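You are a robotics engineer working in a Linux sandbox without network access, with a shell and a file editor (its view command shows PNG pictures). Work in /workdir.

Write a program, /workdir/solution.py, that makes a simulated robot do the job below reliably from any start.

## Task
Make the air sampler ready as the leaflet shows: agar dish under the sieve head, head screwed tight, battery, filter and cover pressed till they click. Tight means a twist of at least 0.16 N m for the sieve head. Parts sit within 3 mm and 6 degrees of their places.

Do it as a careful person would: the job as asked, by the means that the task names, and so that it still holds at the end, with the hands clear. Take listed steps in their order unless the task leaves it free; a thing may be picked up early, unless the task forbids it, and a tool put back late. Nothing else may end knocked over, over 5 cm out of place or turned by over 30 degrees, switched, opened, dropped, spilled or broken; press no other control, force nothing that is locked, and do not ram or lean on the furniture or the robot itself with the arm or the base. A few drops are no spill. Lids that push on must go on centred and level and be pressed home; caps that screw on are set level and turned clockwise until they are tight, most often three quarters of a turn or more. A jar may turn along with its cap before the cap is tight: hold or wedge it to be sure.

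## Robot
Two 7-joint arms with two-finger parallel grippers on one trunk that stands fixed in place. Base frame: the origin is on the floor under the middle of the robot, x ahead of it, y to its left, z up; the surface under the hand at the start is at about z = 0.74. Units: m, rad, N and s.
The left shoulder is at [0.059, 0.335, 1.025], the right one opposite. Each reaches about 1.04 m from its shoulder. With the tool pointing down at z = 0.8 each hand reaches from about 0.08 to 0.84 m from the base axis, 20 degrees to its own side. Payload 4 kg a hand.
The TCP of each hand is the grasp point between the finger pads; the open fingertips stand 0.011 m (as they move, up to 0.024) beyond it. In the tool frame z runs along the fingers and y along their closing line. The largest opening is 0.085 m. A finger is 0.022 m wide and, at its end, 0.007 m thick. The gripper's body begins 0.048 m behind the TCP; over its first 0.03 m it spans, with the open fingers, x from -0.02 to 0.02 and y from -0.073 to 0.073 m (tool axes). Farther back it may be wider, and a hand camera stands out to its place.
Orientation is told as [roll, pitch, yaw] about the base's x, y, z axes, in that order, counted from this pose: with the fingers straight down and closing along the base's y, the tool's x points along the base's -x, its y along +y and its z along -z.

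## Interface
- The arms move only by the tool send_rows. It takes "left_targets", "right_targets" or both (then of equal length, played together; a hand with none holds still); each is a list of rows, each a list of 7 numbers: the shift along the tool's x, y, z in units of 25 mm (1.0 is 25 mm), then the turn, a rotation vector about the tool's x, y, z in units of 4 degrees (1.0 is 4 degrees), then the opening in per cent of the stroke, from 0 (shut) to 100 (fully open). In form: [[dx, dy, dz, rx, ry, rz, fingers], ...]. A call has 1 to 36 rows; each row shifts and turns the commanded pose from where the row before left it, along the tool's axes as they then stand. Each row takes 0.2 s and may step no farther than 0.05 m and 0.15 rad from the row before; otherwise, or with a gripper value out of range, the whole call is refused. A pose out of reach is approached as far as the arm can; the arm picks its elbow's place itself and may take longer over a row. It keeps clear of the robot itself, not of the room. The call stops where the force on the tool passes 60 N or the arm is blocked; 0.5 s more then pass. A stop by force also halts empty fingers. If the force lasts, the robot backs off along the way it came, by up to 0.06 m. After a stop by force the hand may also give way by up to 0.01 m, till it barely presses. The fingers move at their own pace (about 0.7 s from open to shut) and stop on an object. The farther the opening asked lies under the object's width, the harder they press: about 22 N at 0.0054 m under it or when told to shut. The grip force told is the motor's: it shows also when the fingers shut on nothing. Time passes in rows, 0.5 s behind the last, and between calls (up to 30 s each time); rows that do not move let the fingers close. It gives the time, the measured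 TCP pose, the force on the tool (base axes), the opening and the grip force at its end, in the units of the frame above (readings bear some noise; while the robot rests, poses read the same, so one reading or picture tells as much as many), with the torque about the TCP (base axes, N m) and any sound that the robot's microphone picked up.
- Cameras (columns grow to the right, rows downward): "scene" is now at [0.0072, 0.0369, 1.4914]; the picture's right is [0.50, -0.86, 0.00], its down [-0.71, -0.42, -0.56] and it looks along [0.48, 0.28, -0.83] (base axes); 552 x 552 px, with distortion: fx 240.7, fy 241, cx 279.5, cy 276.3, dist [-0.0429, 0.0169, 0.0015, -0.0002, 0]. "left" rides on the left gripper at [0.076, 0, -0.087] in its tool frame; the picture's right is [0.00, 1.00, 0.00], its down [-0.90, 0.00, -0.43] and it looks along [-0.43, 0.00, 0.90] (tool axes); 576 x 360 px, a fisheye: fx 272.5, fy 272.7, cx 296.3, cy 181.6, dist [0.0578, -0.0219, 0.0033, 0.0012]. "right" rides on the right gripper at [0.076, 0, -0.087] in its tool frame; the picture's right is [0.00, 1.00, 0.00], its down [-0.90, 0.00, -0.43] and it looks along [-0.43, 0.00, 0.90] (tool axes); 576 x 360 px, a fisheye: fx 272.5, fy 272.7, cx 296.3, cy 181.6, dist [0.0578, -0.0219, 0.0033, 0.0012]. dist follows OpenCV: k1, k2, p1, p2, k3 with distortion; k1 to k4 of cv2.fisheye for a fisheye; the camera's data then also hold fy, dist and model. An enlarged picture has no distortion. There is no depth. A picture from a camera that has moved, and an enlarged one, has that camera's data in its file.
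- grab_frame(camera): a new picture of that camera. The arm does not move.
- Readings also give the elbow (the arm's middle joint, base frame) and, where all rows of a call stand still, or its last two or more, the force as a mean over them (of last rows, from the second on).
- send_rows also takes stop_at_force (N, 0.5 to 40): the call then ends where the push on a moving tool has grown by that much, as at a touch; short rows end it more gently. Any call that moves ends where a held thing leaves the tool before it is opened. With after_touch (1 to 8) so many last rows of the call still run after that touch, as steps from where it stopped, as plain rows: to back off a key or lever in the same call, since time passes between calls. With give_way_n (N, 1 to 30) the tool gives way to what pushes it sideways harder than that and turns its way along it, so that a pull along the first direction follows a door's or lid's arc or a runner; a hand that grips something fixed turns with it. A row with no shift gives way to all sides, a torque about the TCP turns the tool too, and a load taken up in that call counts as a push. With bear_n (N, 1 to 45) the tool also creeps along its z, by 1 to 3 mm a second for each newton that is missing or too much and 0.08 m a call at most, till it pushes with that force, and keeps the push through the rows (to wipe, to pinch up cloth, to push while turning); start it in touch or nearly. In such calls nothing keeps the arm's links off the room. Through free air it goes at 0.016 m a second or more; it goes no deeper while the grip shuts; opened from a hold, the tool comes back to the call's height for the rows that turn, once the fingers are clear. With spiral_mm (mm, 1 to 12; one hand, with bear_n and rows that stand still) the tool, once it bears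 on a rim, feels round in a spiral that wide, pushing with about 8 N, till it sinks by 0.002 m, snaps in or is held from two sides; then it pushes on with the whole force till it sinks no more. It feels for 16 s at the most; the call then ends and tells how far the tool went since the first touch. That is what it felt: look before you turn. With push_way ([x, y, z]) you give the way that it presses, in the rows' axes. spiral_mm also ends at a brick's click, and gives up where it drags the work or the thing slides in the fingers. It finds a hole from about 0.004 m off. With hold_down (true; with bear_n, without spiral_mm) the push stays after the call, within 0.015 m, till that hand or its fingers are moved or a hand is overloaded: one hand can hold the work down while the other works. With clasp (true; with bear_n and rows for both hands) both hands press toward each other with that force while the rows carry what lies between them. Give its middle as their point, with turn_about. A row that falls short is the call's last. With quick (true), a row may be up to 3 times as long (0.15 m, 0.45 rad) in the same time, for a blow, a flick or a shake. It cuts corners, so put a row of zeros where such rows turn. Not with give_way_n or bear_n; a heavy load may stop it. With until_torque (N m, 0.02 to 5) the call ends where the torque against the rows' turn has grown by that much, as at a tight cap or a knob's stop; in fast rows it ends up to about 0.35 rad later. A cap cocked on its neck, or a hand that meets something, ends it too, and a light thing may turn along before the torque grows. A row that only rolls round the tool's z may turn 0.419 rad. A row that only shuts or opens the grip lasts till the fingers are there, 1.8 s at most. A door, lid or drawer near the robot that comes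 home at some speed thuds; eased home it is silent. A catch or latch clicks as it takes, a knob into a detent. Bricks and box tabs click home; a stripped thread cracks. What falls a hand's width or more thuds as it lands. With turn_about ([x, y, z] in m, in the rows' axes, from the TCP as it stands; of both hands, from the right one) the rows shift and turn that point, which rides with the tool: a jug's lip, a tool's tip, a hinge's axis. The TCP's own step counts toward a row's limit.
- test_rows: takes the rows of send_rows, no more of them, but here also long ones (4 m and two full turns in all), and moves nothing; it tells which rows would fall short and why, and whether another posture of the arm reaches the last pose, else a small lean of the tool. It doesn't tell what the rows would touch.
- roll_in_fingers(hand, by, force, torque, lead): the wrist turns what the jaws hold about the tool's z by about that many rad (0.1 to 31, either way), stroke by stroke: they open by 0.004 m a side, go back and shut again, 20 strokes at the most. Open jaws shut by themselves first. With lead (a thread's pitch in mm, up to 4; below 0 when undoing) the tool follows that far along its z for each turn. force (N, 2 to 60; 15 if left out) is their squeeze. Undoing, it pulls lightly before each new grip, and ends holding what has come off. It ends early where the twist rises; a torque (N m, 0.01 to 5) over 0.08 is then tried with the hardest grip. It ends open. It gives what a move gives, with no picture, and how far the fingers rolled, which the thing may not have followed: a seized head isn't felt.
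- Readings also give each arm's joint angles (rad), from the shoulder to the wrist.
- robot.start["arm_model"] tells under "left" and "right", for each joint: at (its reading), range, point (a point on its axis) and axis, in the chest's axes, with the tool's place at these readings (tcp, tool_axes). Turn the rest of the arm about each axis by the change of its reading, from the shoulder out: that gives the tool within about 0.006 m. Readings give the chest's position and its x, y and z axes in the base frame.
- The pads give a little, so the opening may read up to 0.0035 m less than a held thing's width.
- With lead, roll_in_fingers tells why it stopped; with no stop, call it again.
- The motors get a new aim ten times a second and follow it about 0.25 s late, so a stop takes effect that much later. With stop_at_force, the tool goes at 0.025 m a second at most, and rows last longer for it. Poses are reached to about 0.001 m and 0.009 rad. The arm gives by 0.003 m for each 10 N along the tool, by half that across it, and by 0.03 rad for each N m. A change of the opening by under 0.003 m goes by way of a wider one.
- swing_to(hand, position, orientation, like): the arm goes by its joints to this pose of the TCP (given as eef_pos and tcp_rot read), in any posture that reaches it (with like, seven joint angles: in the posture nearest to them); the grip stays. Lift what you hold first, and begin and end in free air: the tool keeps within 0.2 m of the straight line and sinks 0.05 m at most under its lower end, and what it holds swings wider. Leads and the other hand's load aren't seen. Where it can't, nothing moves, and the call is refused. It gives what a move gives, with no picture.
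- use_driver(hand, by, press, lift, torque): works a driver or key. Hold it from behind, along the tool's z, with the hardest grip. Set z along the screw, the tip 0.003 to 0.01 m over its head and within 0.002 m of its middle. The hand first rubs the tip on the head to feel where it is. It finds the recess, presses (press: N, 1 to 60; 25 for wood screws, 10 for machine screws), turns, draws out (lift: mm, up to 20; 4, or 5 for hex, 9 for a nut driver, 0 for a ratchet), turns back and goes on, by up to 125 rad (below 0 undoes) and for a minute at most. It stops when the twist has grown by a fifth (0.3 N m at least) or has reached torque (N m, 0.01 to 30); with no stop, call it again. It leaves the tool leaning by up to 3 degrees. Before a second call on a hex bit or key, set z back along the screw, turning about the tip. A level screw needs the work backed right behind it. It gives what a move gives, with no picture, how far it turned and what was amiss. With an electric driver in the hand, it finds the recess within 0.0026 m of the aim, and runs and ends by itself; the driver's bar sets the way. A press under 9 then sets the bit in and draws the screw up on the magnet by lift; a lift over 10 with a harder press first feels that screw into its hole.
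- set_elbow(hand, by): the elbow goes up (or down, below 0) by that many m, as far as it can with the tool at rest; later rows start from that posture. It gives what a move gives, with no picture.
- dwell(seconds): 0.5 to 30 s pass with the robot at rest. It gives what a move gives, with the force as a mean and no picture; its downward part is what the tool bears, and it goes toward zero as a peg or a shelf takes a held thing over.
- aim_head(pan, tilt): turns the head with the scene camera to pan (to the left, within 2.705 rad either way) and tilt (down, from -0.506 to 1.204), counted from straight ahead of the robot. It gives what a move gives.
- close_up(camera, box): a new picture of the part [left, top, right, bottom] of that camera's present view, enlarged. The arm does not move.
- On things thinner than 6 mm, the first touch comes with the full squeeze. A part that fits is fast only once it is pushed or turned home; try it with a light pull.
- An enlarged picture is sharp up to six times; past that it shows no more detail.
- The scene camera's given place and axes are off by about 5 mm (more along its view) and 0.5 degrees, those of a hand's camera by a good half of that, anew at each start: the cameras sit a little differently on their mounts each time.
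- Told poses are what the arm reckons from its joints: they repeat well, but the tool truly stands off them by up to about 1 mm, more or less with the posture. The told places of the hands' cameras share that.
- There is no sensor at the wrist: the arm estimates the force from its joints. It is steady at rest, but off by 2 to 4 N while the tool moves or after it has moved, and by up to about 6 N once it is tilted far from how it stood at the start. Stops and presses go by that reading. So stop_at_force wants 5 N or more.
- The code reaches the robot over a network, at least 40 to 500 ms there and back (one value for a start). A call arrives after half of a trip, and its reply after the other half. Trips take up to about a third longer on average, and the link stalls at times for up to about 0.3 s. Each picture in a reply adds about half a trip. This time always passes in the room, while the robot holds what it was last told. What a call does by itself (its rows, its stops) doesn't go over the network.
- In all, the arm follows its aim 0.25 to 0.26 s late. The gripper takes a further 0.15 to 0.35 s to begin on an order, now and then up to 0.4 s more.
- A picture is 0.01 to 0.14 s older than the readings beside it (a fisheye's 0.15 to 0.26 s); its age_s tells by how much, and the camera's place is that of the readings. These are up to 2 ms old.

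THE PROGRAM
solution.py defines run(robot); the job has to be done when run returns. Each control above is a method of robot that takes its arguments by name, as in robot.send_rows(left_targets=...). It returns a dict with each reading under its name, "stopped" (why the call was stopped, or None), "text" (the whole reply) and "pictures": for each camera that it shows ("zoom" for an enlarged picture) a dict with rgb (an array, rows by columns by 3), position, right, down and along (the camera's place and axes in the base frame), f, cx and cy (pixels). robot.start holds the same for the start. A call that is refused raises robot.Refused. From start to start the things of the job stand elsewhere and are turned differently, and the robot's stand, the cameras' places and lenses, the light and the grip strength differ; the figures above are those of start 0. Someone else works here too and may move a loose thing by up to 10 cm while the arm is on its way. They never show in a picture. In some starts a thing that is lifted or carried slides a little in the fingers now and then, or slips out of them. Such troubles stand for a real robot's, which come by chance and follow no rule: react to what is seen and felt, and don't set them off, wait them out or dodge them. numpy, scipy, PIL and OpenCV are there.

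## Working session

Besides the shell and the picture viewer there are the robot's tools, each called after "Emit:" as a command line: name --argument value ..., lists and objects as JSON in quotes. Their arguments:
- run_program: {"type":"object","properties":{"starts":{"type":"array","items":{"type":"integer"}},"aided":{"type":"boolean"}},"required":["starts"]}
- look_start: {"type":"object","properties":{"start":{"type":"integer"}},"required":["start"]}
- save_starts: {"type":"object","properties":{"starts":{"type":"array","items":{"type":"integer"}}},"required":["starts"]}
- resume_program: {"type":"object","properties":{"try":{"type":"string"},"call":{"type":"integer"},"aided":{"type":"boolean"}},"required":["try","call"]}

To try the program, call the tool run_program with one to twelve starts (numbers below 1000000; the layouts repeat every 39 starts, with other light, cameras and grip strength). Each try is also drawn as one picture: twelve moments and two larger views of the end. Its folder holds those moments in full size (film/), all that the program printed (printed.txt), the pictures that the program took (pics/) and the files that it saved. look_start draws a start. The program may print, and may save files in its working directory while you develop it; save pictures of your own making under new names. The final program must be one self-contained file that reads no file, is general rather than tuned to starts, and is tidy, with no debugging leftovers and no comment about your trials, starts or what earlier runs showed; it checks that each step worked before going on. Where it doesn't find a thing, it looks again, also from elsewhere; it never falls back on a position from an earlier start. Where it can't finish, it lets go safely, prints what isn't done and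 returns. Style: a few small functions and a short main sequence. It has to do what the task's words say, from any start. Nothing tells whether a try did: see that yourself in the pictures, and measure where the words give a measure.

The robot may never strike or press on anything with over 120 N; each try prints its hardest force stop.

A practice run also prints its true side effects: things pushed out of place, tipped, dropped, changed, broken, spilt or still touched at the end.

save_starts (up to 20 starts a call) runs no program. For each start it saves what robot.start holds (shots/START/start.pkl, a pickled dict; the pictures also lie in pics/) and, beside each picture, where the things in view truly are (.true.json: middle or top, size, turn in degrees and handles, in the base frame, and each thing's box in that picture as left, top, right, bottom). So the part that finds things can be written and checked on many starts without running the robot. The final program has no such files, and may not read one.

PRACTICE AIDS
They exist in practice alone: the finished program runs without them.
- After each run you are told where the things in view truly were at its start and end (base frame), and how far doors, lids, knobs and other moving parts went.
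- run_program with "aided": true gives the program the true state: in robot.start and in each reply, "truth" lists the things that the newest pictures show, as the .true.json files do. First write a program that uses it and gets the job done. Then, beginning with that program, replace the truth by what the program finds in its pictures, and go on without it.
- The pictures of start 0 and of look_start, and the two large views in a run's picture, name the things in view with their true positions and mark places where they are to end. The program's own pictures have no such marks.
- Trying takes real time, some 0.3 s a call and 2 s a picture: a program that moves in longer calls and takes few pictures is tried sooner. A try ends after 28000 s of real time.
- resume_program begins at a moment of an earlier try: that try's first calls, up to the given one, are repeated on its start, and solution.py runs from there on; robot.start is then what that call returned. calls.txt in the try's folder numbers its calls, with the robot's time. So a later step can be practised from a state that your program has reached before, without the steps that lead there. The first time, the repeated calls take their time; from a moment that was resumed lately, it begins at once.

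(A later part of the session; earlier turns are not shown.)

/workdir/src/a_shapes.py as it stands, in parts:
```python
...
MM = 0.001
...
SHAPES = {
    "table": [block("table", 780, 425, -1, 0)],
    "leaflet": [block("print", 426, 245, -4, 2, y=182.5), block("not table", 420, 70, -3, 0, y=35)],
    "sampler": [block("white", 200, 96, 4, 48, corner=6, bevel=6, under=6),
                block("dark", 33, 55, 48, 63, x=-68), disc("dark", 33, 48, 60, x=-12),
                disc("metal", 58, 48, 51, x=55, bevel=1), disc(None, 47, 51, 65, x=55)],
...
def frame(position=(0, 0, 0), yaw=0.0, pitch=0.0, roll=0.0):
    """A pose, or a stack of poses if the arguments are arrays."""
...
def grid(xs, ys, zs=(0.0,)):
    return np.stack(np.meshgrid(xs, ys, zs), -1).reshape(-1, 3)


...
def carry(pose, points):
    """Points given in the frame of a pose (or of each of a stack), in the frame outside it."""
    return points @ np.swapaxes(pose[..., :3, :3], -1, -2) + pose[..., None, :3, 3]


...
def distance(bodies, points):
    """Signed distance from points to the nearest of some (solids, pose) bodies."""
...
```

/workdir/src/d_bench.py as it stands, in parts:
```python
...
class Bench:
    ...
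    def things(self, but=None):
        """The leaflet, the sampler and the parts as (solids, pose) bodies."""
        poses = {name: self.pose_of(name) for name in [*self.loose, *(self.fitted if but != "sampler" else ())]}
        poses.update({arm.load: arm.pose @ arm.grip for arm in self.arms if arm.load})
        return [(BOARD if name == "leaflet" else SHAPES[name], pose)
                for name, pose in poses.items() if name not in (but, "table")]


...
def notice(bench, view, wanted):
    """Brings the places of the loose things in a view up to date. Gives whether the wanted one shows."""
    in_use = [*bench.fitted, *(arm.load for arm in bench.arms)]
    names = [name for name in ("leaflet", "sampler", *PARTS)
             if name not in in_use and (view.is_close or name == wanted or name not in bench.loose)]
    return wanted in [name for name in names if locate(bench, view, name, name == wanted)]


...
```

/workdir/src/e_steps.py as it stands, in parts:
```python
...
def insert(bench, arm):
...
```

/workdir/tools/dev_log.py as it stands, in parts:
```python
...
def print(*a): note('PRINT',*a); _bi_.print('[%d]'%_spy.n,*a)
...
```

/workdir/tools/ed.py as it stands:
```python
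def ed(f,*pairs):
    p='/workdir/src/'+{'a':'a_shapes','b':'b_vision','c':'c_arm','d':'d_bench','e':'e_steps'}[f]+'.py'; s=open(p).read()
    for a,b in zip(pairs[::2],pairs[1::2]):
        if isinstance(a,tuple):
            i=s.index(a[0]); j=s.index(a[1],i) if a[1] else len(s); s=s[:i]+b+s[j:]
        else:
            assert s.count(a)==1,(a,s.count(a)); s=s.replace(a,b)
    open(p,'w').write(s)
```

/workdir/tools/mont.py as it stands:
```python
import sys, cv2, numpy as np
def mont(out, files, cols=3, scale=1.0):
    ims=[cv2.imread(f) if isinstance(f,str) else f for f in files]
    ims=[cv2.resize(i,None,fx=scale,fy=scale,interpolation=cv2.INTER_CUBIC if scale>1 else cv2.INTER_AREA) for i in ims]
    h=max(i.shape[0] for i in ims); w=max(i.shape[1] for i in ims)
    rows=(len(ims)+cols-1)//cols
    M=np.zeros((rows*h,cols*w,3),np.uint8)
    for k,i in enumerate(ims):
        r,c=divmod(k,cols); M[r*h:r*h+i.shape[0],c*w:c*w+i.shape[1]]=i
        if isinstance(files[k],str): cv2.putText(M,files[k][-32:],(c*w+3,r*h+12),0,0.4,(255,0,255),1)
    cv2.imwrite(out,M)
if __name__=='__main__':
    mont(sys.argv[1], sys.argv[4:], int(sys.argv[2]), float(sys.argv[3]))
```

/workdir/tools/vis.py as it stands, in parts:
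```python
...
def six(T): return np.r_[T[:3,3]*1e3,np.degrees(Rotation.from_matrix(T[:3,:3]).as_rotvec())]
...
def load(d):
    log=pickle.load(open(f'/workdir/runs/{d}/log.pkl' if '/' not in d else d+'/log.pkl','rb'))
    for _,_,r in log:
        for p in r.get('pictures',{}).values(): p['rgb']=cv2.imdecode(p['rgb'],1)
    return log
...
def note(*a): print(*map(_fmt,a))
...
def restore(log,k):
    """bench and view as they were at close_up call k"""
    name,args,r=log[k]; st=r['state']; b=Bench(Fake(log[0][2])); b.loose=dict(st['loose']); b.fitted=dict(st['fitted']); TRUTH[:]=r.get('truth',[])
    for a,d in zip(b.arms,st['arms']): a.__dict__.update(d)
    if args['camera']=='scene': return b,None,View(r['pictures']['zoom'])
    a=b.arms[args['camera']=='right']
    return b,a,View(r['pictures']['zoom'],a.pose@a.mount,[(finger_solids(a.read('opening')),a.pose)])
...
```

Emit:
run_program --starts '[80,94,95,96,97,117,118,119,120,121,122,123]' --aided true

```text
start 80: the program ran to its end; ended at 357 s after 172 calls; force stops 0; side effects: none; picture: runs/027_start80/film.png
truly, at the start (base frame, m): air sampler middle [0.407, 0.376, 0.772], turned 29.0 degrees; agar dish middle [0.35, 0.198, 0.747], turned 79.0 degrees; battery pack middle [0.337, 0.593, 0.765], turned -126.0 degrees; exhaust filter middle [0.481, 0.567, 0.764], turned -127.0 degrees; sieve head middle [0.449, 0.226, 0.756], turned -88.0 degrees; dust cover middle [0.379, 0.112, 0.753], turned 35.0 degrees; leaflet middle [0.609, 0.367, 0.887], turned -91.0 degrees
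truly, at the end (base frame, m): air sampler middle [0.407, 0.376, 0.772], turned 29.0 degrees; agar dish middle [0.456, 0.403, 0.807], turned 78.0 degrees; battery pack middle [0.348, 0.343, 0.814], turned -151.0 degrees; exhaust filter middle [0.397, 0.371, 0.814], turned -170.0 degrees; sieve head middle [0.455, 0.403, 0.808], turned -91.0 degrees; dust cover middle [0.455, 0.403, 0.831], turned 36.0 degrees; tin middle [0.178, 0.88, 0.748], turned -90.0 degrees; logger middle [0.108, 0.955, 0.748], turned -6.0 degrees
[172] The air sampler is ready.

start 94: the program ran to its end; ended at 445 s after 195 calls; force stops 0; side effects: none; picture: runs/027_start94/film.png
truly, at the start (base frame, m): air sampler middle [0.607, -0.023, 0.772], turned -70.0 degrees; agar dish middle [0.537, -0.175, 0.747], turned -166.0 degrees; battery pack middle [0.693, 0.09, 0.765], turned -38.0 degrees; exhaust filter middle [0.737, 0.182, 0.764], turned -81.0 degrees; sieve head middle [0.484, -0.279, 0.756], turned 82.0 degrees; dust cover middle [0.411, -0.084, 0.753], turned 17.0 degrees; leaflet middle [0.759, -0.179, 0.887], turned -135.0 degrees
truly, at the end (base frame, m): air sampler middle [0.607, -0.023, 0.772], turned -70.0 degrees; agar dish middle [0.626, -0.075, 0.807], turned -159.0 degrees; battery pack middle [0.583, 0.04, 0.814], turned -69.0 degrees; exhaust filter middle [0.603, -0.012, 0.814], turned -77.0 degrees; sieve head middle [0.626, -0.075, 0.808], turned 54.0 degrees; dust cover middle [0.626, -0.075, 0.831], turned 20.0 degrees
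[195] The air sampler is ready.

start 95: the program ran to its end; ended at 343 s after 169 calls; force stops 0; side effects: none; picture: runs/027_start95/film.png
truly, at the start (base frame, m): air sampler middle [0.685, 0.055, 0.772], turned 62.0 degrees; agar dish middle [0.315, -0.118, 0.747], turned -80.0 degrees; battery pack middle [0.664, 0.24, 0.765], turned 29.0 degrees; exhaust filter middle [0.461, 0.035, 0.764], turned -103.0 degrees; sieve head middle [0.492, -0.172, 0.756], turned 83.0 degrees; dust cover middle [0.355, -0.205, 0.753], turned -12.0 degrees; leaflet middle [0.724, -0.144, 0.887], turned -135.0 degrees
truly, at the end (base frame, m): air sampler middle [0.685, 0.055, 0.772], turned 62.0 degrees; agar dish middle [0.711, 0.103, 0.807], turned -78.0 degrees; battery pack middle [0.652, -0.005, 0.814], turned 61.0 degrees; exhaust filter middle [0.679, 0.045, 0.814], turned -153.0 degrees; sieve head middle [0.711, 0.104, 0.808], turned 82.0 degrees; dust cover middle [0.711, 0.104, 0.831], turned 37.0 degrees
[169] The air sampler is ready.

start 96: the program ran to its end; ended at 374 s after 163 calls; force stops 0; side effects: none; picture: runs/027_start96/film.png
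truly, at the start (base frame, m): air sampler middle [0.45, 0.28, 0.772], turned -23.0 degrees; agar dish middle [0.495, 0.036, 0.747], turned -87.0 degrees; battery pack middle [0.346, 0.455, 0.765], turned -119.0 degrees; exhaust filter middle [0.47, 0.57, 0.764], turned -85.0 degrees; sieve head middle [0.486, 0.116, 0.756], turned -140.0 degrees; dust cover middle [0.368, 0.016, 0.753], turned 47.0 degrees; leaflet middle [0.652, 0.305, 0.887], turned -87.0 degrees
truly, at the end (base frame, m): air sampler middle [0.45, 0.28, 0.772], turned -23.0 degrees; agar dish middle [0.501, 0.258, 0.807], turned -90.0 degrees; battery pack middle [0.387, 0.306, 0.814], turned 157.0 degrees; exhaust filter middle [0.439, 0.284, 0.814], turned -83.0 degrees; sieve head middle [0.501, 0.258, 0.808], turned -145.0 degrees; dust cover middle [0.501, 0.258, 0.831], turned 45.0 degrees; tin middle [0.228, 0.83, 0.748], turned -90.0 degrees; logger middle [0.158, 0.905, 0.748], turned -6.0 degrees
truly, parts that move: sample box right lid wing turns from 90 (shut) to 0 (open) degrees: 0 at the start, 0 to 0 on the way, 0 at the end
[163] The air sampler is ready.

start 97: the program ran to its end; ended at 384 s after 200 calls; force stops 0; side effects: none; picture: runs/027_start97/film.png
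truly, at the start (base frame, m): air sampler middle [0.755, 0.242, 0.772], turned 139.0 degrees; agar dish middle [0.445, -0.074, 0.747], turned 69.0 degrees; battery pack middle [0.57, 0.011, 0.765], turned 96.0 degrees; exhaust filter middle [0.704, 0.107, 0.764], turned 120.0 degrees; sieve head middle [0.66, 0.163, 0.756], turned -124.0 degrees; dust cover middle [0.336, -0.033, 0.753], turned 62.0 degrees; leaflet middle [0.709, -0.088, 0.887], turned -134.0 degrees
truly, at the end (base frame, m): air sampler middle [0.755, 0.242, 0.772], turned 139.0 degrees; agar dish middle [0.714, 0.278, 0.807], turned 68.0 degrees; battery pack middle [0.807, 0.196, 0.814], turned 139.0 degrees; exhaust filter middle [0.764, 0.234, 0.814], turned 116.0 degrees; sieve head middle [0.714, 0.278, 0.808], turned -121.0 degrees; dust cover middle [0.714, 0.278, 0.831], turned 59.0 degrees
[41] Trouble: the filter is no longer where it was
[49] Trouble: the filter is no longer where it was
[57] Trouble: the filter is no longer where it was
[176] Trouble: the cover is no longer where it was
[200] The air sampler is ready.

start 117: the program ran to its end; ended at 346 s after 185 calls; force stops 0; side effects: none; picture: runs/027_start117/film.png
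truly, at the start (base frame, m): air sampler middle [0.442, 0.315, 0.772], turned -66.0 degrees; agar dish middle [0.307, 0.207, 0.747], turned 32.0 degrees; battery pack middle [0.495, 0.627, 0.765], turned -16.0 degrees; exhaust filter middle [0.335, 0.548, 0.764], turned 86.0 degrees; sieve head middle [0.306, 0.315, 0.756], turned 169.0 degrees; dust cover middle [0.405, 0.125, 0.753], turned 119.0 degrees; leaflet middle [0.616, 0.342, 0.887], turned -90.0 degrees
truly, at the end (base frame, m): air sampler middle [0.442, 0.315, 0.772], turned -66.0 degrees; agar dish middle [0.465, 0.264, 0.807], turned 36.0 degrees; battery pack middle [0.415, 0.377, 0.813], turned -66.0 degrees; exhaust filter middle [0.437, 0.326, 0.814], turned 90.0 degrees; sieve head middle [0.465, 0.264, 0.808], turned 138.0 degrees; dust cover middle [0.465, 0.264, 0.831], turned 120.0 degrees; tin middle [0.178, 0.88, 0.748], turned -90.0 degrees; logger middle [0.108, 0.955, 0.748], turned -6.0 degrees
[80] Trouble: stopped in row 6 (left hand): the held thing left the tool; the commanded pose is now the measured one
[185] The air sampler is ready.

start 118: the program ran to its end; ended at 347 s after 164 calls; force stops 0; side effects: none; picture: runs/027_start118/film.png
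truly, at the start (base frame, m): air sampler middle [0.364, 0.406, 0.772], turned -69.0 degrees; agar dish middle [0.226, 0.614, 0.747], turned -118.0 degrees; battery pack middle [0.39, 0.601, 0.765], turned -9.0 degrees; exhaust filter middle [0.473, 0.642, 0.764], turned 86.0 degrees; sieve head middle [0.426, 0.218, 0.756], turned 77.0 degrees; dust cover middle [0.295, 0.236, 0.753], turned -110.0 degrees; leaflet middle [0.566, 0.392, 0.887], turned -91.0 degrees
truly, at the end (base frame, m): air sampler middle [0.364, 0.406, 0.772], turned -69.0 degrees; agar dish middle [0.384, 0.355, 0.807], turned -116.0 degrees; battery pack middle [0.34, 0.47, 0.814], turned -69.0 degrees; exhaust filter middle [0.36, 0.418, 0.814], turned 87.0 degrees; sieve head middle [0.383, 0.355, 0.808], turned 73.0 degrees; dust cover middle [0.383, 0.355, 0.831], turned -109.0 degrees; tin middle [0.128, 0.93, 0.748], turned -90.0 degrees
[164] The air sampler is ready.

start 119: the program ran to its end; ended at 307 s after 163 calls; force stops 0; side effects: none; picture: runs/027_start119/film.png
truly, at the start (base frame, m): air sampler middle [0.407, 0.376, 0.772], turned 29.0 degrees; agar dish middle [0.35, 0.198, 0.747], turned 79.0 degrees; battery pack middle [0.337, 0.593, 0.765], turned -126.0 degrees; exhaust filter middle [0.481, 0.567, 0.764], turned -127.0 degrees; sieve head middle [0.449, 0.226, 0.756], turned -88.0 degrees; dust cover middle [0.379, 0.112, 0.753], turned 35.0 degrees; leaflet middle [0.609, 0.367, 0.887], turned -91.0 degrees
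truly, at the end (base frame, m): air sampler middle [0.407, 0.376, 0.772], turned 29.0 degrees; agar dish middle [0.456, 0.403, 0.807], turned 79.0 degrees; battery pack middle [0.348, 0.343, 0.814], turned -151.0 degrees; exhaust filter middle [0.397, 0.371, 0.814], turned -169.0 degrees; sieve head middle [0.455, 0.403, 0.808], turned -87.0 degrees; dust cover middle [0.455, 0.403, 0.831], turned 33.0 degrees; tin middle [0.178, 0.88, 0.748], turned -90.0 degrees; logger middle [0.108, 0.955, 0.748], turned -6.0 degrees
[163] The air sampler is ready.

start 120: the program ran to its end; ended at 311 s after 162 calls; force stops 0; side effects: none; picture: runs/027_start120/film.png
truly, at the start (base frame, m): air sampler middle [0.345, 0.317, 0.772], turned -32.0 degrees; agar dish middle [0.434, 0.185, 0.747], turned 82.0 degrees; battery pack middle [0.306, 0.491, 0.765], turned -122.0 degrees; exhaust filter middle [0.289, 0.554, 0.764], turned 172.0 degrees; sieve head middle [0.319, 0.096, 0.756], turned 141.0 degrees; dust cover middle [0.442, 0.089, 0.753], turned 60.0 degrees; leaflet middle [0.549, 0.395, 0.887], turned -88.0 degrees
truly, at the end (base frame, m): air sampler middle [0.345, 0.317, 0.772], turned -32.0 degrees; agar dish middle [0.392, 0.288, 0.807], turned 81.0 degrees; battery pack middle [0.287, 0.353, 0.814], turned 148.0 degrees; exhaust filter middle [0.335, 0.324, 0.814], turned 170.0 degrees; sieve head middle [0.392, 0.288, 0.808], turned 141.0 degrees; dust cover middle [0.392, 0.288, 0.831], turned 58.0 degrees; tin middle [0.128, 0.88, 0.748], turned -90.0 degrees; logger middle [0.058, 0.955, 0.748], turned -6.0 degrees
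[162] The air sampler is ready.

start 121: the program ran to its end; ended at 473 s after 226 calls; force stops 0; side effects: none; picture: runs/027_start121/film.png
truly, at the start (base frame, m): air sampler middle [0.617, -0.002, 0.772], turned 112.0 degrees; agar dish middle [0.553, -0.269, 0.747], turned 81.0 degrees; battery pack middle [0.711, 0.099, 0.765], turned 138.0 degrees; exhaust filter middle [0.763, 0.076, 0.764], turned -80.0 degrees; sieve head middle [0.564, -0.167, 0.756], turned 31.0 degrees; dust cover middle [0.425, -0.172, 0.753], turned -14.0 degrees; leaflet middle [0.831, -0.074, 0.887], turned -135.0 degrees
truly, at the end (base frame, m): air sampler middle [0.617, -0.002, 0.772], turned 112.0 degrees; agar dish middle [0.596, 0.049, 0.807], turned 81.0 degrees; battery pack middle [0.642, -0.065, 0.813], turned 112.0 degrees; exhaust filter middle [0.621, -0.013, 0.814], turned 75.0 degrees; sieve head middle [0.596, 0.049, 0.808], turned 20.0 degrees; dust cover middle [0.596, 0.049, 0.831], turned -14.0 degrees
[26] Trouble: stopped in row 5 (left hand): the held thing left the tool; the commanded pose is now the measured one
[55] Trouble: stopped in row 5 (left hand): the held thing left the tool; the commanded pose is now the measured one
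[115] Trouble: the right fingers did not close on the part
[226] The air sampler is ready.

start 122: the program ran to its end; ended at 382 s after 187 calls; force stops 0; side effects: none; picture: runs/027_start122/film.png
truly, at the start (base frame, m): air sampler middle [0.409, 0.281, 0.772], turned 87.0 degrees; agar dish middle [0.349, 0.074, 0.747], turned -5.0 degrees; battery pack middle [0.523, 0.55, 0.765], turned 163.0 degrees; exhaust filter middle [0.405, 0.448, 0.764], turned -88.0 degrees; sieve head middle [0.518, 0.233, 0.756], turned 123.0 degrees; dust cover middle [0.486, 0.121, 0.753], turned -105.0 degrees; tin middle [0.228, 0.83, 0.748], turned -90.0 degrees; leaflet middle [0.664, 0.31, 0.887], turned -90.0 degrees; desiccant middle [0.298, 0.9, 0.748], turned 7.0 degrees
truly, at the end (base frame, m): air sampler middle [0.409, 0.281, 0.772], turned 87.0 degrees; agar dish middle [0.412, 0.337, 0.807], turned -7.0 degrees; battery pack middle [0.406, 0.213, 0.813], turned 87.0 degrees; exhaust filter middle [0.409, 0.269, 0.814], turned -50.0 degrees; sieve head middle [0.412, 0.336, 0.808], turned 122.0 degrees; dust cover middle [0.412, 0.336, 0.831], turned -107.0 degrees; tin middle [0.228, 0.83, 0.748], turned -90.0 degrees; logger middle [0.158, 0.905, 0.748], turned -6.0 degrees
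[187] The air sampler is ready.

start 123: the program ran to its end; ended at 440 s after 198 calls; force stops 0; side effects: none; picture: runs/027_start123/film.png
truly, at the start (base frame, m): air sampler middle [0.641, -0.113, 0.772], turned -131.0 degrees; agar dish middle [0.546, -0.049, 0.747], turned 11.0 degrees; battery pack middle [0.603, 0.036, 0.765], turned 72.0 degrees; exhaust filter middle [0.696, 0.165, 0.764], turned 156.0 degrees; sieve head middle [0.531, -0.342, 0.756], turned -49.0 degrees; dust cover middle [0.386, -0.263, 0.753], turned -37.0 degrees; leaflet middle [0.759, -0.179, 0.887], turned -135.0 degrees
truly, at the end (base frame, m): air sampler middle [0.64, -0.113, 0.772], turned -131.0 degrees; agar dish middle [0.605, -0.155, 0.807], turned 9.0 degrees; battery pack middle [0.685, -0.062, 0.814], turned 49.0 degrees; exhaust filter middle [0.648, -0.104, 0.814], turned 155.0 degrees; sieve head middle [0.604, -0.155, 0.808], turned -49.0 degrees; dust cover middle [0.604, -0.155, 0.831], turned -38.0 degrees
[198] The air sampler is ready.
```

```bash
cd /workdir; awk -F'[][ ]' '$2>=36 && $2<=68' runs/027_start97/notes.txt | grep -E "filter" | cut -c1-150; awk -F'[][ ]' '$2>=172 && $2<=178' runs/027_start97/notes.txt | grep -E "cover" | cut -c1-150; echo; awk -F'[][ ]' '$2>=108 && $2<=126' runs/027_start121/notes.txt | grep -vE "leaflet|sampler|cover" | cut -c1-190; python3 tools/t_screw.py $(ls -d runs/027* | sed 's/runs.//; s/start//') | sed 's/ s-*[0-9] F\[[^]]*\]//g' | awk '{ if (length($0)>200) print "   ..." substr($0,length($0)-170); else print }'
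```

```text
[37 78] plan take the filter 0.6227 left <700.9 107.8 787.7 | 139.8 15.0 0.0> 0.032 0.048
[39 81]   local filter 0.7634 <701.9 104.3 740.0 | 0.0 -0.0 -0.0> MISS [-2.1 -2.7  0.5] tilt 0
[39 81]   sighting filter 0.7312 0.7527 <701.9 104.3 739.9 | 0.2 0.0 0.0> MISS [-2.1 -2.7  0.4] tilt 0
[39 81]   sighting filter 0.8957 0.6949 <699.5 106.5 788.9 | 0.0 -0.0 -0.0> MISS [-4.5 -0.5  0.4] tilt 0
[39 81]   seat filter 0.3191 <-0.2 0.3 -0.2 | -0.0 0.0 -0.3> MISS [ 58.5 122.9  48.9] tilt 0
[39 81]   sighting filter 0.769 1 <690.2 111.2 740.2 | -30.0 16.7 0.1> MISS [-7.7  0.6 -0.3] tilt 0
[39 81]   sighting filter 0.6637 0.7207 <699.7 105.9 786.1 | 0.2 3.3 3.3> MISS [-5.7  0.3 -2.3] tilt 0
[39 81]   sighting filter 0.6567 0.5347 <699.6 131.7 746.9 | -89.9 35.9 -2.6> MISS [-3.3 10.3  2.7] tilt 0
[39 81]   sighting filter 0.6555 0.5922 <679.1 119.2 753.2 | -30.2 37.8 1.9> MISS [-12.3   3.9   8.5] tilt 0
[39 81]   sighting filter 0.6402 0.56 <687.0 129.0 746.1 | -60.3 37.0 -0.8> MISS [-9.4  9.3  1.6] tilt 0
[39 81]   sighting filter 0.6372 0.5588 <688.4 127.6 753.5 | -59.6 37.6 -0.3> MISS [-8.   7.8  8.9] tilt 0
[39 81]   sighting filter 0.6173 0.7297 <699.9 103.2 786.2 | 90.3 -13.3 4.5> MISS [-6.   1.8 -1.6] tilt 0
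[39 81] plan take the filter 0.9565 left <698.4 106.3 787.6 | 149.9 5.3 -0.1> 0.032 0.048
[41 85]   local filter 0.7228 <690.6 112.2 740.3 | -30.1 16.8 0.1> MISS [-7.3  1.6 -0.3] tilt 0
[41 85]   sighting filter 0.7769 0.8615 <702.5 105.2 740.0 | -0.5 0.0 0.0> MISS [-1.5 -1.8  0.5] tilt 0
[41 85]   seat filter 0 <0.0 0.0 0.0 | -0.0 0.0 0.0> MISS [ 58.7 123.3  49.1] tilt 0
[41 85] PRINT Trouble: the filter is no longer where it was
[45 90] plan take the filter 0.6178 left <700.1 106.6 787.7 | 149.5 15.0 0.0> 0.032 0.048
[47 92]   local filter 0.7065 <702.6 105.0 740.0 | -0.4 0.0 0.0> MISS [-1.4 -2.   0.5] tilt 0
[47 92]   sighting filter 0.7441 0.6989 <702.6 105.0 739.9 | 0.0 0.0 0.0> MISS [-1.4 -2.   0.4] tilt 0
[47 92]   sighting filter 0.8972 0.678 <700.1 106.9 788.9 | -0.0 -0.0 0.0> MISS [-3.9 -0.1  0.4] tilt 0
[47 92]   seat filter 0.3404 <-0.1 0.4 -0.2 | -0.0 0.1 -0.1> MISS [ 59.5 124.   49. ] tilt 0
[47 92]   sighting filter 0.7794 0.9867 <690.5 111.5 741.0 | -29.9 17.1 -0.5> MISS [-7.1  1.1  0.4] tilt 0
[47 92]   sighting filter 0.6767 0.5784 <679.8 119.1 753.1 | -30.4 37.3 0.7> MISS [-11.6   4.3   8.6] tilt 0
[47 92]   sighting filter 0.6622 0.57 <687.9 128.8 745.5 | -60.3 35.8 -0.9> MISS [-8.7  9.6  1.4] tilt 0
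[47 92]   sighting filter 0.6618 0.5437 <687.9 130.2 753.4 | -59.8 40.0 -0.5> MISS [-8.   9.7  8.2] tilt 0
[47 92]   sighting filter 0.6613 0.6964 <700.9 106.6 787.3 | 0.0 4.9 1.6> MISS [-5.2  0.3 -1.1] tilt 0
[47 92]   sighting filter 0.5993 0.6909 <701.1 103.8 787.1 | 90.9 -12.2 6.1> MISS [-5.6  1.9 -0.7] tilt 0
[47 92] plan take the filter 0.9901 left <699.3 106.9 788.3 | 150.3 4.9 0.5> 0.032 0.048
[49 96]   local filter 0.6359 <689.9 112.3 741.0 | -30.5 17.1 -0.5> MISS [-7.8  1.8  0.4] tilt 0
[49 96]   sighting filter 0.7646 0.8528 <702.4 105.4 739.9 | -4.1 0.0 0.0> MISS [-1.6 -1.6  0.4] tilt 0
[49 96]   seat filter 0 <0.0 0.0 0.0 | 0.0 0.0 -0.0> MISS [ 59.7 124.4  49.1] tilt 0
[49 96] PRINT Trouble: the filter is no longer where it was
[53 102] plan take the filter 0.6208 left <699.8 106.6 787.6 | 155.9 15.0 0.0> 0.032 0.048
[55 103]   local filter 0.7634 <702.9 106.3 739.9 | -4.0 0.0 0.0> MISS [-1.1 -0.7  0.4] tilt 0
[55 103]   sighting filter 0.7503 0.7097 <702.9 106.3 739.9 | 0.2 0.0 0.0> MISS [-1.1 -0.7  0.4] tilt 0
[55 103]   sighting filter 0.8726 0.661 <700.2 107.9 788.9 | 0.1 -0.0 0.0> MISS [-3.8  0.9  0.4] tilt 0
[55 103]   seat filter 0.3407 <0.0 0.4 -0.2 | 0.0 0.0 -0.3> MISS [ 59.8 125.9  49.1] tilt 0
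[55 103]   sighting filter 0.8226 0.5934 <703.4 105.8 787.3 | 149.7 -18.4 -0.3> MISS [-7.2  2.8  0. ] tilt 0
[55 103]   sighting filter 0.7961 0.9867 <690.2 111.8 741.4 | -29.8 17.4 -1.9> MISS [-7.1  1.9  0.8] tilt 0
[55 103]   sighting filter 0.69 0.5784 <680.0 120.2 754.4 | -30.4 37.9 0.3> MISS [-11.1   5.5   9.8] tilt 0
[55 103]   sighting filter 0.68 0.6786 <700.9 107.5 787.4 | 0.2 4.6 2.2> MISS [-5.   1.4 -1. ] tilt 0
[55 103]   sighting filter 0.6665 0.5825 <689.0 129.3 753.8 | -60.0 37.5 -1.4> MISS [-7.   9.7  9.2] tilt 0
[55 103]   sighting filter 0.6614 0.604 <689.3 127.7 748.4 | -60.1 33.9 -1.5> MISS [-7.3  9.1  4.7] tilt 0
[55 103]   sighting filter 0.653 0.58 <677.5 122.3 747.1 | -29.8 38.8 1.5> MISS [-13.5   7.1   2.2] tilt 0
[55 103] plan take the filter 1.034 left <699.4 107.5 788.6 | 160.2 4.6 -1.2> 0.032 0.048
[57 107]   local filter 0.7065 <689.5 111.9 741.4 | -29.7 17.4 -1.9> MISS [-7.7  2.   0.8] tilt 0
[57 107]   sighting filter 0.6984 0.875 <702.5 106.2 740.0 | -0.1 0.0 -0.0> MISS [-1.5 -0.8  0.5] tilt 0
[57 107]   seat filter 0 <0.0 0.0 0.0 | 0.0 0.0 -0.0> MISS [ 60.2 126.3  49.3] tilt 0
[57 107] PRINT Trouble: the filter is no longer where it was
[61 112] plan take the filter 0.6227 left <699.7 106.8 787.7 | 169.9 15.0 0.0> 0.032 0.048
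[63 114]   local filter 0.7065 <702.7 105.8 740.0 | -0.2 0.0 -0.0> MISS [-1.3 -1.2  0.5] tilt 0
[63 114]   sighting filter 0.7717 0.7174 <702.7 105.8 739.9 | -0.1 0.0 0.0> MISS [-1.3 -1.2  0.4] tilt 0
[63 114]   sighting filter 0.9157 0.6864 <699.9 106.7 788.9 | -0.1 0.0 0.0> MISS [-4.1 -0.3  0.4] tilt 0
[63 114]   seat filter 0.3869 <-0.0 0.4 -0.1 | 0.0 0.2 -0.1> MISS [ 59.8 125.   49.3] tilt 0
[63 114]   sighting filter 0.6614 0.5577 <688.4 129.7 754.0 | -60.8 38.2 -2.1> MISS [-7.5  9.9  9.2] tilt 0
[63 114]   sighting filter 0.6575 0.5978 <693.5 118.6 742.5 | -59.9 20.0 -1.9> MISS [-5.6  4.8  1.5] tilt 0
[63 114]   sighting filter 0.6031 0.6931 <703.6 105.8 789.2 | 150.1 -16.0 3.9> MISS [-7.1  0.7  1.7] tilt 0
[63 114]   sighting filter 0.5636 0.5842 <677.8 120.8 747.0 | -30.2 37.5 0.6> MISS [-13.4   6.    2.4] tilt 0
[63 114]   sighting filter 0.5526 0.6937 <701.1 105.0 787.7 | 91.1 -7.2 6.4> MISS [-5.7  1.  -0.5] tilt 0
[63 114] plan take the filter 0.5586 left <699.9 106.3 787.7 | 169.8 15.0 0.0> 0.032 0.048
[65 117]   local filter 0.8618 <702.5 105.0 740.1 | 1.9 0.1 0.0> MISS [-1.5 -2.   0.6] tilt 0
[68 124] plan put the filter in 0.04532 left <761.5 232.8 836.5 | 168.7 14.3 0.1>
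[172 328] plan take the cover 0.8631 left <335.5 -32.2 777.5 | -160.8 0.0 -0.0> 0.018 0.034
[174 336]   local cover 0.9639 <334.8 -32.8 740.0 | -0.9 0.0 0.0> MISS [-1.2  0.2  0.5] tilt 0
[174 336] plan take the cover 0.8636 left <334.8 -32.8 777.6 | -160.9 -0.0 -0.0> 0.018 0.034
[176 339]   local cover 0.04762 <335.0 -33.7 740.0 | -1.0 0.0 0.0> MISS [20.  62.3  0.5] tilt 0
[176 339]   sighting cover 0.6514 0.9485 <313.7 -95.7 740.0 | 0.1 -0.0 -0.0> MISS [-1.3  0.3  0.5] tilt 0
[176 339]   seat cover 0 <0.0 -0.0 0.0 | 0.0 0.0 0.0> MISS [397.4 372.7  76.1] tilt 0
[176 339] PRINT Trouble: the cover is no longer where it was

[109 216]   seat dish 0.7143 <0.1 -0.1 1.1 | 0.0 1.9 0.5> MISS [-0.3  0.6  2.7] tilt 0
[109 216]   seat score dish 0.9925
[109 216] plan take the head 0.2058 right <564.2 -165.0 775.3 | -69.8 0.0 0.0> 0.054 0.07
[109 216] travel right 0 1.238 [0.53 0.32 0.91 1.61 0.   0.  ]
[111 221]   local head 0.824 <564.0 -165.2 739.9 | -0.0 -0.0 0.0> MISS [0.  1.7 0. ] tilt 0
[111 221] plan take the head 0.2065 right <564.0 -165.3 775.3 | -70.0 0.0 0.0> 0.054 0.07
[113 224]   local head 0.7842 <564.7 -167.0 739.9 | 0.1 -0.0 0.0> MISS [ 0.7  0.  -0. ] tilt 0
[113 224]   sighting head 0.9489 0.7842 <564.7 -167.0 739.9 | 0.1 0.0 0.0> MISS [0.7 0.  0. ] tilt 0
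[113 224]   sighting fallen head 0.925 0.6298 <564.4 -165.8 772.1 | -3.1 -0.0 0.0> MISS [0.4 1.2 0. ] tilt 0
[113 224]   seat head 0 <-0.0 -0.0 0.0 | -0.0 0.0 -0.0> MISS [ 31.8 216.4  62.1] tilt 0
[114 227] at <565.3 -166.4 776.3 | -69.9 0.0 -0.1> [0.57 0.61 1.07]
[115 229] gripped 0.0461 0.1
[115 229] PRINT Trouble: the right fingers did not close on the part
[119 234] plan look at the table 0.1991 left <615.2 121.9 980.0 | -105.0 0.0 0.0>
[119 234] travel right 1 4.6 [ 0.26 -1.5   1.    1.5   0.    0.  ]
[120 240] travel left 0 2.8 [ 0.27 -0.36  1.    1.67  0.    0.  ]
[122 247] travel left 0 1.8 [ 0.59 -0.36  0.98  1.67  0.    0.  ]
[124 250]   seat dish 0.55 <-0.1 0.2 0.3 | -0.0 0.2 0.1> MISS [1.7 0.5 1.8] tilt 0
[124 250]   seat score dish 0.9952
[124 250] plan take the head 0.4803 right <564.7 -167.0 775.2 | -169.9 0.0 -0.0> 0.054 0.07
[124 250] travel left 0 6.4 [ 0.26  1.5   1.   -1.5   0.    0.  ]
[125 258] travel right 0 2.6 [ 0.27  0.31  1.   -0.14  0.    0.  ]
027_117 left 463.8 265.4 836.7 | 174.1 0.0 0.0>  grip 15.5
   ... tw0.12] [1 z11.0 tw0.16] [121 z10.0 tw-0.07] [-119 z9.0 tw-0.09] [-17 z8.0 tw0.13] -13:0.24 -9:0.39 -8:0.15 -8:0.1 -6:0.38 [-6 z8.0 tw0.26] -3:0.15 0:0.39 [0 z8.0 tw0.45]
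027_118 left 384.0 354.4 838.0 | 170.7 -8.0 -0.1>  grip 27.8
   ...-119 z12.0 tw0.04] [1 z11.0 tw0.07] [121 z10.0 tw0] [-118 z9.0 tw0.03] [-16 z8.0 tw0.2] -13:-0.01 -11:0 -7:0.14 -3:0.22 1:0.31 1:0.56 [0 z8.0 tw0.67] 1:0.69 [0 z8.0 tw0.7]
027_119 left 455.6 402.5 836.7 | -90.9 0.1 -0.0>  grip 28.9
   ...-118 z12.0 tw0.07] [2 z11.0 tw-0.04] [122 z10.0 tw-0.07] [-118 z9.0 tw-0.05] [-15 z8.0 tw0.14] -11:0.21 -8:0.25 -4:0.3 0:0.33 1:0.69 [1 z8.0 tw0.59] 1:0.36 [1 z8.0 tw0.37]
027_120 left 391.5 288.2 836.8 | -152.0 0.1 0.1>  grip 38.5
   ...w0] [-119 z12.0 tw0.04] [1 z11.0 tw0.07] [121 z10.0 tw0.08] [-118 z9.0 tw0.06] [-16 z8.0 tw0.37] -12:0.06 -8:0.24 -4:0.25 -1:0.59 [-1 z8.0 tw0.49] -1:0.38 [-1 z8.0 tw0.42]
027_121 left 595.9 48.5 836.8 | 171.8 0.0 0.2>  grip 29.4
   ...2.0 tw-0.03] [1 z11.0 tw0.12] [121 z10.0 tw-0.01] [-119 z9.0 tw0.04] [-16 z8.0 tw0.26] -12:0.34 -8:0.32 -4:0.35 0:0.41 0:0.69 [0 z8.0 tw0.71] 0:0.32 0:0.77 [0 z8.0 tw0.78]
027_122 left 411.6 336.4 836.7 | -62.5 0.1 -0.1>  grip 29.1
   ...z11.0 tw0.1] [161 z10.0 tw0.16] [-119 z9.0 tw-0.12] [-39 z9.0 tw0.01] [-16 z8.0 tw0.32] -13:0.3 -8:0.29 -5:0.27 0:0.23 0:0.55 [0 z8.0 tw0.54] 0:0.16 0:0.42 [0 z8.0 tw0.42]
027_123 right 603.7 -153.8 837.5 | -71.1 -0.1 -0.0>  grip 26.7
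   ...] [1 z11.0 tw0.02] [121 z10.0 tw0] [-119 z9.0 tw0.08] [-16 z8.0 tw0.12] -12:0.14 -8:0.19 -4:0.31 -1:0.34 0:0.48 [0 z8.0 tw0.32] 0:0.24 0:0.17 0:0.12 0:0.38 [0 z8.0 tw0.47]
027_80 left 455.3 403.4 837.0 | -90.8 0.3 0.1>  grip 21.6
   ... z9.0 tw0.04] [-18 z8.0 tw0.34] -15:0.19 -11:0.27 -7:0.35 -3:0.32 1:0.45 [1 z8.0 tw0.44] 1:0.08 1:-0.03 1:-0.01 1:0.19 1:0.16 1:0.11 1:-0.03 1:-0.17 1:0.35 [1 z8.0 tw0.64]
027_94 right 626.1 -74.8 836.7 | 170.3 -0.0 0.1>  grip 22.9
   ...tw0.05] [81 z11.0 tw0.04] [161 z10.0 tw0] [-119 z9.0 tw0] [-38 z9.0 tw-0.01] [-16 z8.0 tw0.14] -12:0.17 -8:0.2 -4:0.19 -1:0.26 0:0.5 [0 z8.0 tw0.58] 0:0.42 [0 z8.0 tw0.48]
027_95 left 710.8 103.5 836.8 | -58.3 0.1 -0.1>  grip 30.9
   ...1 z11.0 tw0.02] [121 z10.0 tw0] [-119 z9.0 tw0] [-17 z8.0 tw0.14] -13:0.11 -9:0.15 -5:0.2 -1:0.12 0:0.26 0:0.23 0:0.26 0:0.63 [0 z8.0 tw0.58] 0:-0.01 0:0.5 [0 z8.0 tw0.62]
027_96 left 500.2 258.7 836.8 | -142.6 -0.0 -0.0>  grip 23.5
   ...20 z12.0 tw-0.01] [-1 z11.0 tw0.12] [119 z10.0 tw0.01] [-121 z9.0 tw0.06] [-18 z8.0 tw0.08] -15:0.11 -11:0.19 -7:0.12 -3:0.18 0:0.54 [0 z8.0 tw0.65] 0:0.47 [0 z8.0 tw0.34]
027_97 left 712.9 276.3 835.6 | -161.4 -0.2 0.1>  grip 20.2
   ... z11.0 tw0.03] [121 z10.0 tw0] [-119 z9.0 tw0.03] [-17 z8.0 tw0.21] -13:0.37 -9:0.46 -6:0.37 -2:0.3 0:0.39 [0 z8.0 tw0.4] 0:0.25 0:0.09 0:0.04 0:0.25 0:0.54 [0 z8.0 tw0.5]
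```

```bash
cd /workdir && awk -F'[][ ]' '$2>=126 && $2<=136' runs/027_start121/notes.txt | grep -E "head" | cut -c1-150; python3 - <<'E'
import pickle
log=pickle.load(open('/workdir/runs/027_start121/log.pkl','rb'))
for k in range(112,120): print(k,log[k][0],[(t['centre'],t['tilt']) for t in log[k][2].get('truth',[]) if 'head' in t['name']],log[k][2].get('right_eef_pos'),log[k][2].get('right_opening'))
E
cat tools/t_prop.py; grep -l "" /dev/null; grep -h "sighting" runs/0[12]*/notes.txt | awk '{z=$9+0; if (z>795) print}' | head
```

```text
[129 265]   local head 0.072 <564.8 -165.9 739.9 | 0.2 -0.0 0.0> MISS [ 22.8 -45.9  -0. ] tilt 0
[129 265]   sighting head 0.994 0.8333 <541.4 -119.9 740.0 | -0.0 0.0 0.0> MISS [-0.6  0.1  0.1] tilt 0
[129 265]   sighting fallen head 0.9357 0.652 <542.6 -120.8 772.2 | -0.3 0.0 0.0> MISS [ 0.6 -0.8  0. ] tilt 0
[129 265]   seat head 0 <0.0 0.0 0.0 | -0.0 0.0 0.0> MISS [ 53.8 168.8  62.1] tilt 0
[129 265] plan take the head 0.2399 right <541.4 -119.9 775.3 | -170.0 0.0 -0.0> 0.054 0.07
[131 269]   local head 0.856 <541.6 -119.7 740.0 | -0.0 -0.0 0.0> MISS [-0.4  0.3  0.1] tilt 0
[131 269] plan take the head 0.2465 right <541.6 -119.7 775.3 | -170.0 0.0 -0.0> 0.054 0.07
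[133 272]   local head 0.7842 <541.6 -120.1 740.1 | 0.4 0.0 0.0> MISS [-0.4 -0.1  0.2] tilt 0
[133 272]   sighting head 0.9882 0.7842 <541.6 -120.1 740.1 | 0.5 0.0 0.0> MISS [-0.4 -0.1  0.2] tilt 0
[133 272]   sighting fallen head 0.9169 0.612 <542.8 -120.1 772.1 | 4.3 0.0 0.0> MISS [ 0.8 -0.1  0. ] tilt 0
[133 272]   seat head 0 <0.0 0.0 0.0 | -0.0 0.0 -0.0> MISS [ 54.  169.3  62.1] tilt 0
[136 279] plan put the head in 0.2463 right <595.8 49.4 837.2 | 171.5 0.1 0.2>
112 send_rows [([0.564, -0.167, 0.756], 0)] [0.5637, -0.1661, 0.8243] 0.0701
113 close_up [([0.564, -0.167, 0.756], 0)] None None
114 send_rows [([0.542, -0.12, 0.756], 0)] [0.5653, -0.1664, 0.7763] 0.0701
115 send_rows [([0.542, -0.12, 0.756], 0)] [0.5654, -0.1664, 0.7763] 0.0461
116 dwell [([0.542, -0.12, 0.756], 0)] [0.5654, -0.1664, 0.7763] 0.0461
117 dwell [([0.542, -0.12, 0.756], 0)] [0.5654, -0.1664, 0.7763] 0.0461
118 send_rows [([0.542, -0.12, 0.756], 0)] [0.5654, -0.1664, 0.7763] 0.0521
119 send_rows [([0.542, -0.12, 0.756], 0)] [0.5651, -0.1667, 0.9048] 0.0521
import warnings,time; warnings.simplefilter('ignore')
from vis import *
log=load('019_start17'); ims=[]
for k in (92,94,102,103,105,107,117,125):
    b,a,v=restore(log,k); b.loose['dish']=frame([.565,.105,.755],pitch=np.pi); print('--',k); t=time.time()
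    s=find_anew(b,v.behind(b.things('battery')),'battery',True); print('%.1f s'%(time.time()-t),s.support,miss('battery',s.pose))
    if s.support: b.loose['battery']=s.pose
    px=v.project(np.array([.54,.12,.76]))*2; im=overlay(b,v,2); x,y=px.astype(int).clip(140); ims.append(im[y-140:y+140,x-140:x+140])
mont('/workdir/tmp/a.png',ims,4)
[105 214]   sighting dish 0.9869 0.5147 <470.5 -123.1 812.7 | 179.9 14.6 0.8> MISS [ 4.6 -2.  13. ] tilt 0
[105 214]   sighting dish 0.9648 0.5658 <487.6 -129.0 827.2 | -179.6 12.8 -0.4> MISS [22.  -8.1 27.6] tilt 0
[107 219]   sighting dish 1 0.6111 <461.5 -133.4 812.4 | 89.9 9.7 0.5> MISS [ -2.5 -11.1  12.9] tilt 0
[107 219]   sighting dish 0.9904 0.5094 <459.7 -147.9 827.3 | 89.8 12.7 0.9> MISS [ -4.2 -25.3  27.7] tilt 0
[107 219]   sighting dish 0.9458 0.5179 <461.2 -149.7 828.4 | 29.9 16.7 0.1> MISS [ -0.9 -27.6  28.7] tilt 0
[107 219]   sighting dish 0.938 0.5273 <462.5 -135.5 837.6 | 90.9 82.8 177.4> MISS [ -1.  -22.   29.6] tilt 0
[107 219]   sighting dish 0.8924 0.6038 <461.6 -135.8 812.3 | -0.1 -0.2 5.0> MISS [ -2.4 -15.5  12.9] tilt 0
[126 268]   sighting dish 0.9597 0.5263 <487.3 -130.8 827.2 | 119.9 13.2 -1.0> MISS [22.3 -8.4 27.5] tilt 0
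[126 268]   sighting dish 0.956 0.5541 <487.5 -129.2 827.0 | -179.9 12.9 -0.6> MISS [21.9 -8.2 27.4] tilt 0
[126 268]   sighting dish 0.9281 0.775 <475.7 -124.1 837.1 | -29.5 69.7 -3.2> MISS [18.1 -6.2 32.7] tilt 0
```

```bash
cd /workdir && python3 - <<'E'
import sys; sys.path.insert(0,'tools')
from ed import ed
ed('d','''def sightings(bench, view, look''','''def is_propped(bench, name, pose):
    """Whether a part in this pose is near enough to another thing to rest on it."""
    points = grid(*[np.arange(-0.033, 0.052, 0.003)] * 3)
    inside = points[distance([(SHAPES[name], frame())], points) < MM]
    note("  propped", distance(bench.things(name), carry(pose, inside)).min())
    return distance(bench.things(name), carry(pose, inside)).min() < 0.008


def sightings(bench, view, look''','if sighting.support > 0.72]','if sighting.support > 0.72 and is_propped(bench, name, sighting.pose)]')
E
cd tools; python3 t_prop.py | grep -v sighting; cat > /tmp/t.py <<'E'
import sys; sys.path.insert(0,'/workdir/tools')
from vis import *
log=load('027_start97')
for k in (39,47,55):
    b,a,v=restore(log,k); notice(b,v,'filter'); print('==',k,six(b.loose['filter']))
E
python3 /tmp/t.py | grep -E "==|propped"; cd ..; grep -H "sighting dish 0.9281" runs/*/notes.txt | cut -c1-60
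```

```text
-- 92
  seat battery 0.212 <-0.0 0.1 -0.0 | 0.0 -0.0 -0.1> MISS [ 120.8 -130.5   54.9] tilt 111
  propped 0.00719
2.6 s 0.803030303030303 MISS [-1.9  1.7  4.5] tilt 111
-- 94
  seat battery 0.284 <-0.3 0.0 0.1 | -0.2 -0.3 -0.0> MISS [ 118.3 -127.1   55.1] tilt 111
3.1 s 0 
-- 102
  seat battery 0.366 <-0.3 0.1 -0.1 | 0.0 -0.4 -0.3> MISS [ 117.6 -127.8   55.1] tilt 111
  propped 0.000631
3.0 s 0.8379629629629629 MISS [ 1.  -0.6  1. ] tilt 111
-- 103
  seat battery 0.521 <0.2 0.0 -0.1 | 0.2 0.0 -0.1> MISS [ 117. -126.   55.] tilt 111
  seat score battery 0.0819
  propped 0.000426
3.0 s 0.8309859154929577 MISS [ 0.8 -0.9  0.8] tilt 111
-- 105
  seat battery 0.286 <0.3 -0.0 -0.1 | -0.1 0.3 0.0> MISS [ 116.6 -126.3   54.9] tilt 111
  propped 0.00622
2.4 s 0.7611940298507462 MISS [0.1 2.3 3.8] tilt 111
-- 107
  seat battery 0.299 <0.1 -0.0 0.1 | 0.1 -0.0 0.1> MISS [ 119.2 -125.5   55.1] tilt 111
  propped -0.00214
  propped 0.00171
3.0 s 0.84688995215311 MISS [ 4.6 -0.2  3.2] tilt 111
-- 117
  seat battery 0.38 <0.1 -0.0 0.0 | 0.2 0.0 -0.1> MISS [ 117.8 -127.3   55.1] tilt 111
  propped 0.0011
2.9 s 0.847926267281106 MISS [ 0.8 -0.8  1.5] tilt 111
-- 125
  seat battery 0.465 <-0.5 0.0 0.2 | -0.3 -0.6 -0.0> MISS [ 116.8 -127.6   55.2] tilt 111
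  propped 0.00173
3.0 s 0.8472222222222222 MISS [ 0.7 -0.3  1.9] tilt 111
  propped 0.0186
  propped 0.0214
  propped 0.0172
== 39 [701.91 104.33 739.99  -0.    -0.     0.  ]
  propped 0.0186
== 47 [702.62 105.04 740.01   0.01   0.02  -0.4 ]
  propped 0.0183
== 55 [702.91 106.33 739.89   0.01   0.03  -3.98]
runs/025_start54/notes.txt:[126 268]   sighting dish 0.9281 
```

```bash
cd /workdir && sed -i 's/carry(pose, inside)).min() < 0.008/carry(pose, inside)).min() < 0.011/' src/d_bench.py && python3 tools/final.py && python3 -c "import solution" && cp solution.py tmp/final_v1.py && grep -n "#" solution.py | cut -c1-150; grep -nE "open\(|pickle|truth|import " solution.py
```

```text
unused run
1301 lines; longest 120
22:# ------------------------------------------------------------------------------------- shapes
56:# What the hands keep away from, with a margin: in the table's, the leaflet's and the base frame.
64:# The grey flanks and the rubber faces of the open finger pads, in a frame along the closing line.
70:# In the sampler's frame: a part's place along it, and the height of its foot at the mouth and when
71:# seated. Over the part's foot: the fingertips and the middle of the hold. Its widths to the fingers.
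109:# ----------------------------------------------------------------------------------- geometry
208:# ------------------------------------------------------------------------------------- vision
210:SPANS = (16, 10, 6, 4, 2.5, 2.5)    # how far off, in pixels, the rounds of a fit look for edges
425:# --------------------------------------------------------------------------------------- arms
432:WIDE, NEAR = (180, 0), (125, 25)    # parts of a hand camera's view: half size and drop, in pixels
449:        self.load = None        # the name of the held part
450:        self.grip = None        # its pose in the tool frame
452:        self.shunned = []       # poses that it could not get to
590:# -------------------------------------------------------------------------------------- bench
598:        self.loose = {}         # poses in the base frame
599:        self.fitted = {}        # poses in the sampler's frame
600:        self.secured = set()    # parts that have clicked or are screwed tight
622:# ----------------------------------------------------------------------------------- planning
624:TRAVEL_Z = TABLE_Z + 0.165      # the height of the TCP on the way from place to place
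773:# ------------------------------------------------------------------------------------ finding
780:SEARCH_X, SEARCH_Y = (-0.65, 0.4), (-0.22, 0.22)    # in the table's frame
782:# The least colour score and edge support with which a thing counts as found.
788:# The tilts, in degrees, at which a fallen part comes to rest.
958:# -------------------------------------------------------------------------------------- steps
960:LEAD = 0.003 / (2 * np.pi)      # how far the sieve head sinks for each radian
963:FIRM_TWIST = 0.32     # ends a stroke at the end of the thread
964:HARD_TWIST = 0.55     # ends a stroke anywhere
6:from collections import Counter, namedtuple
7:from copy import copy
8:from functools import lru_cache
9:from itertools import product
11:import cv2
12:import numpy as np
13:from numpy.linalg import inv
14:from scipy.spatial.transform import Rotation
```

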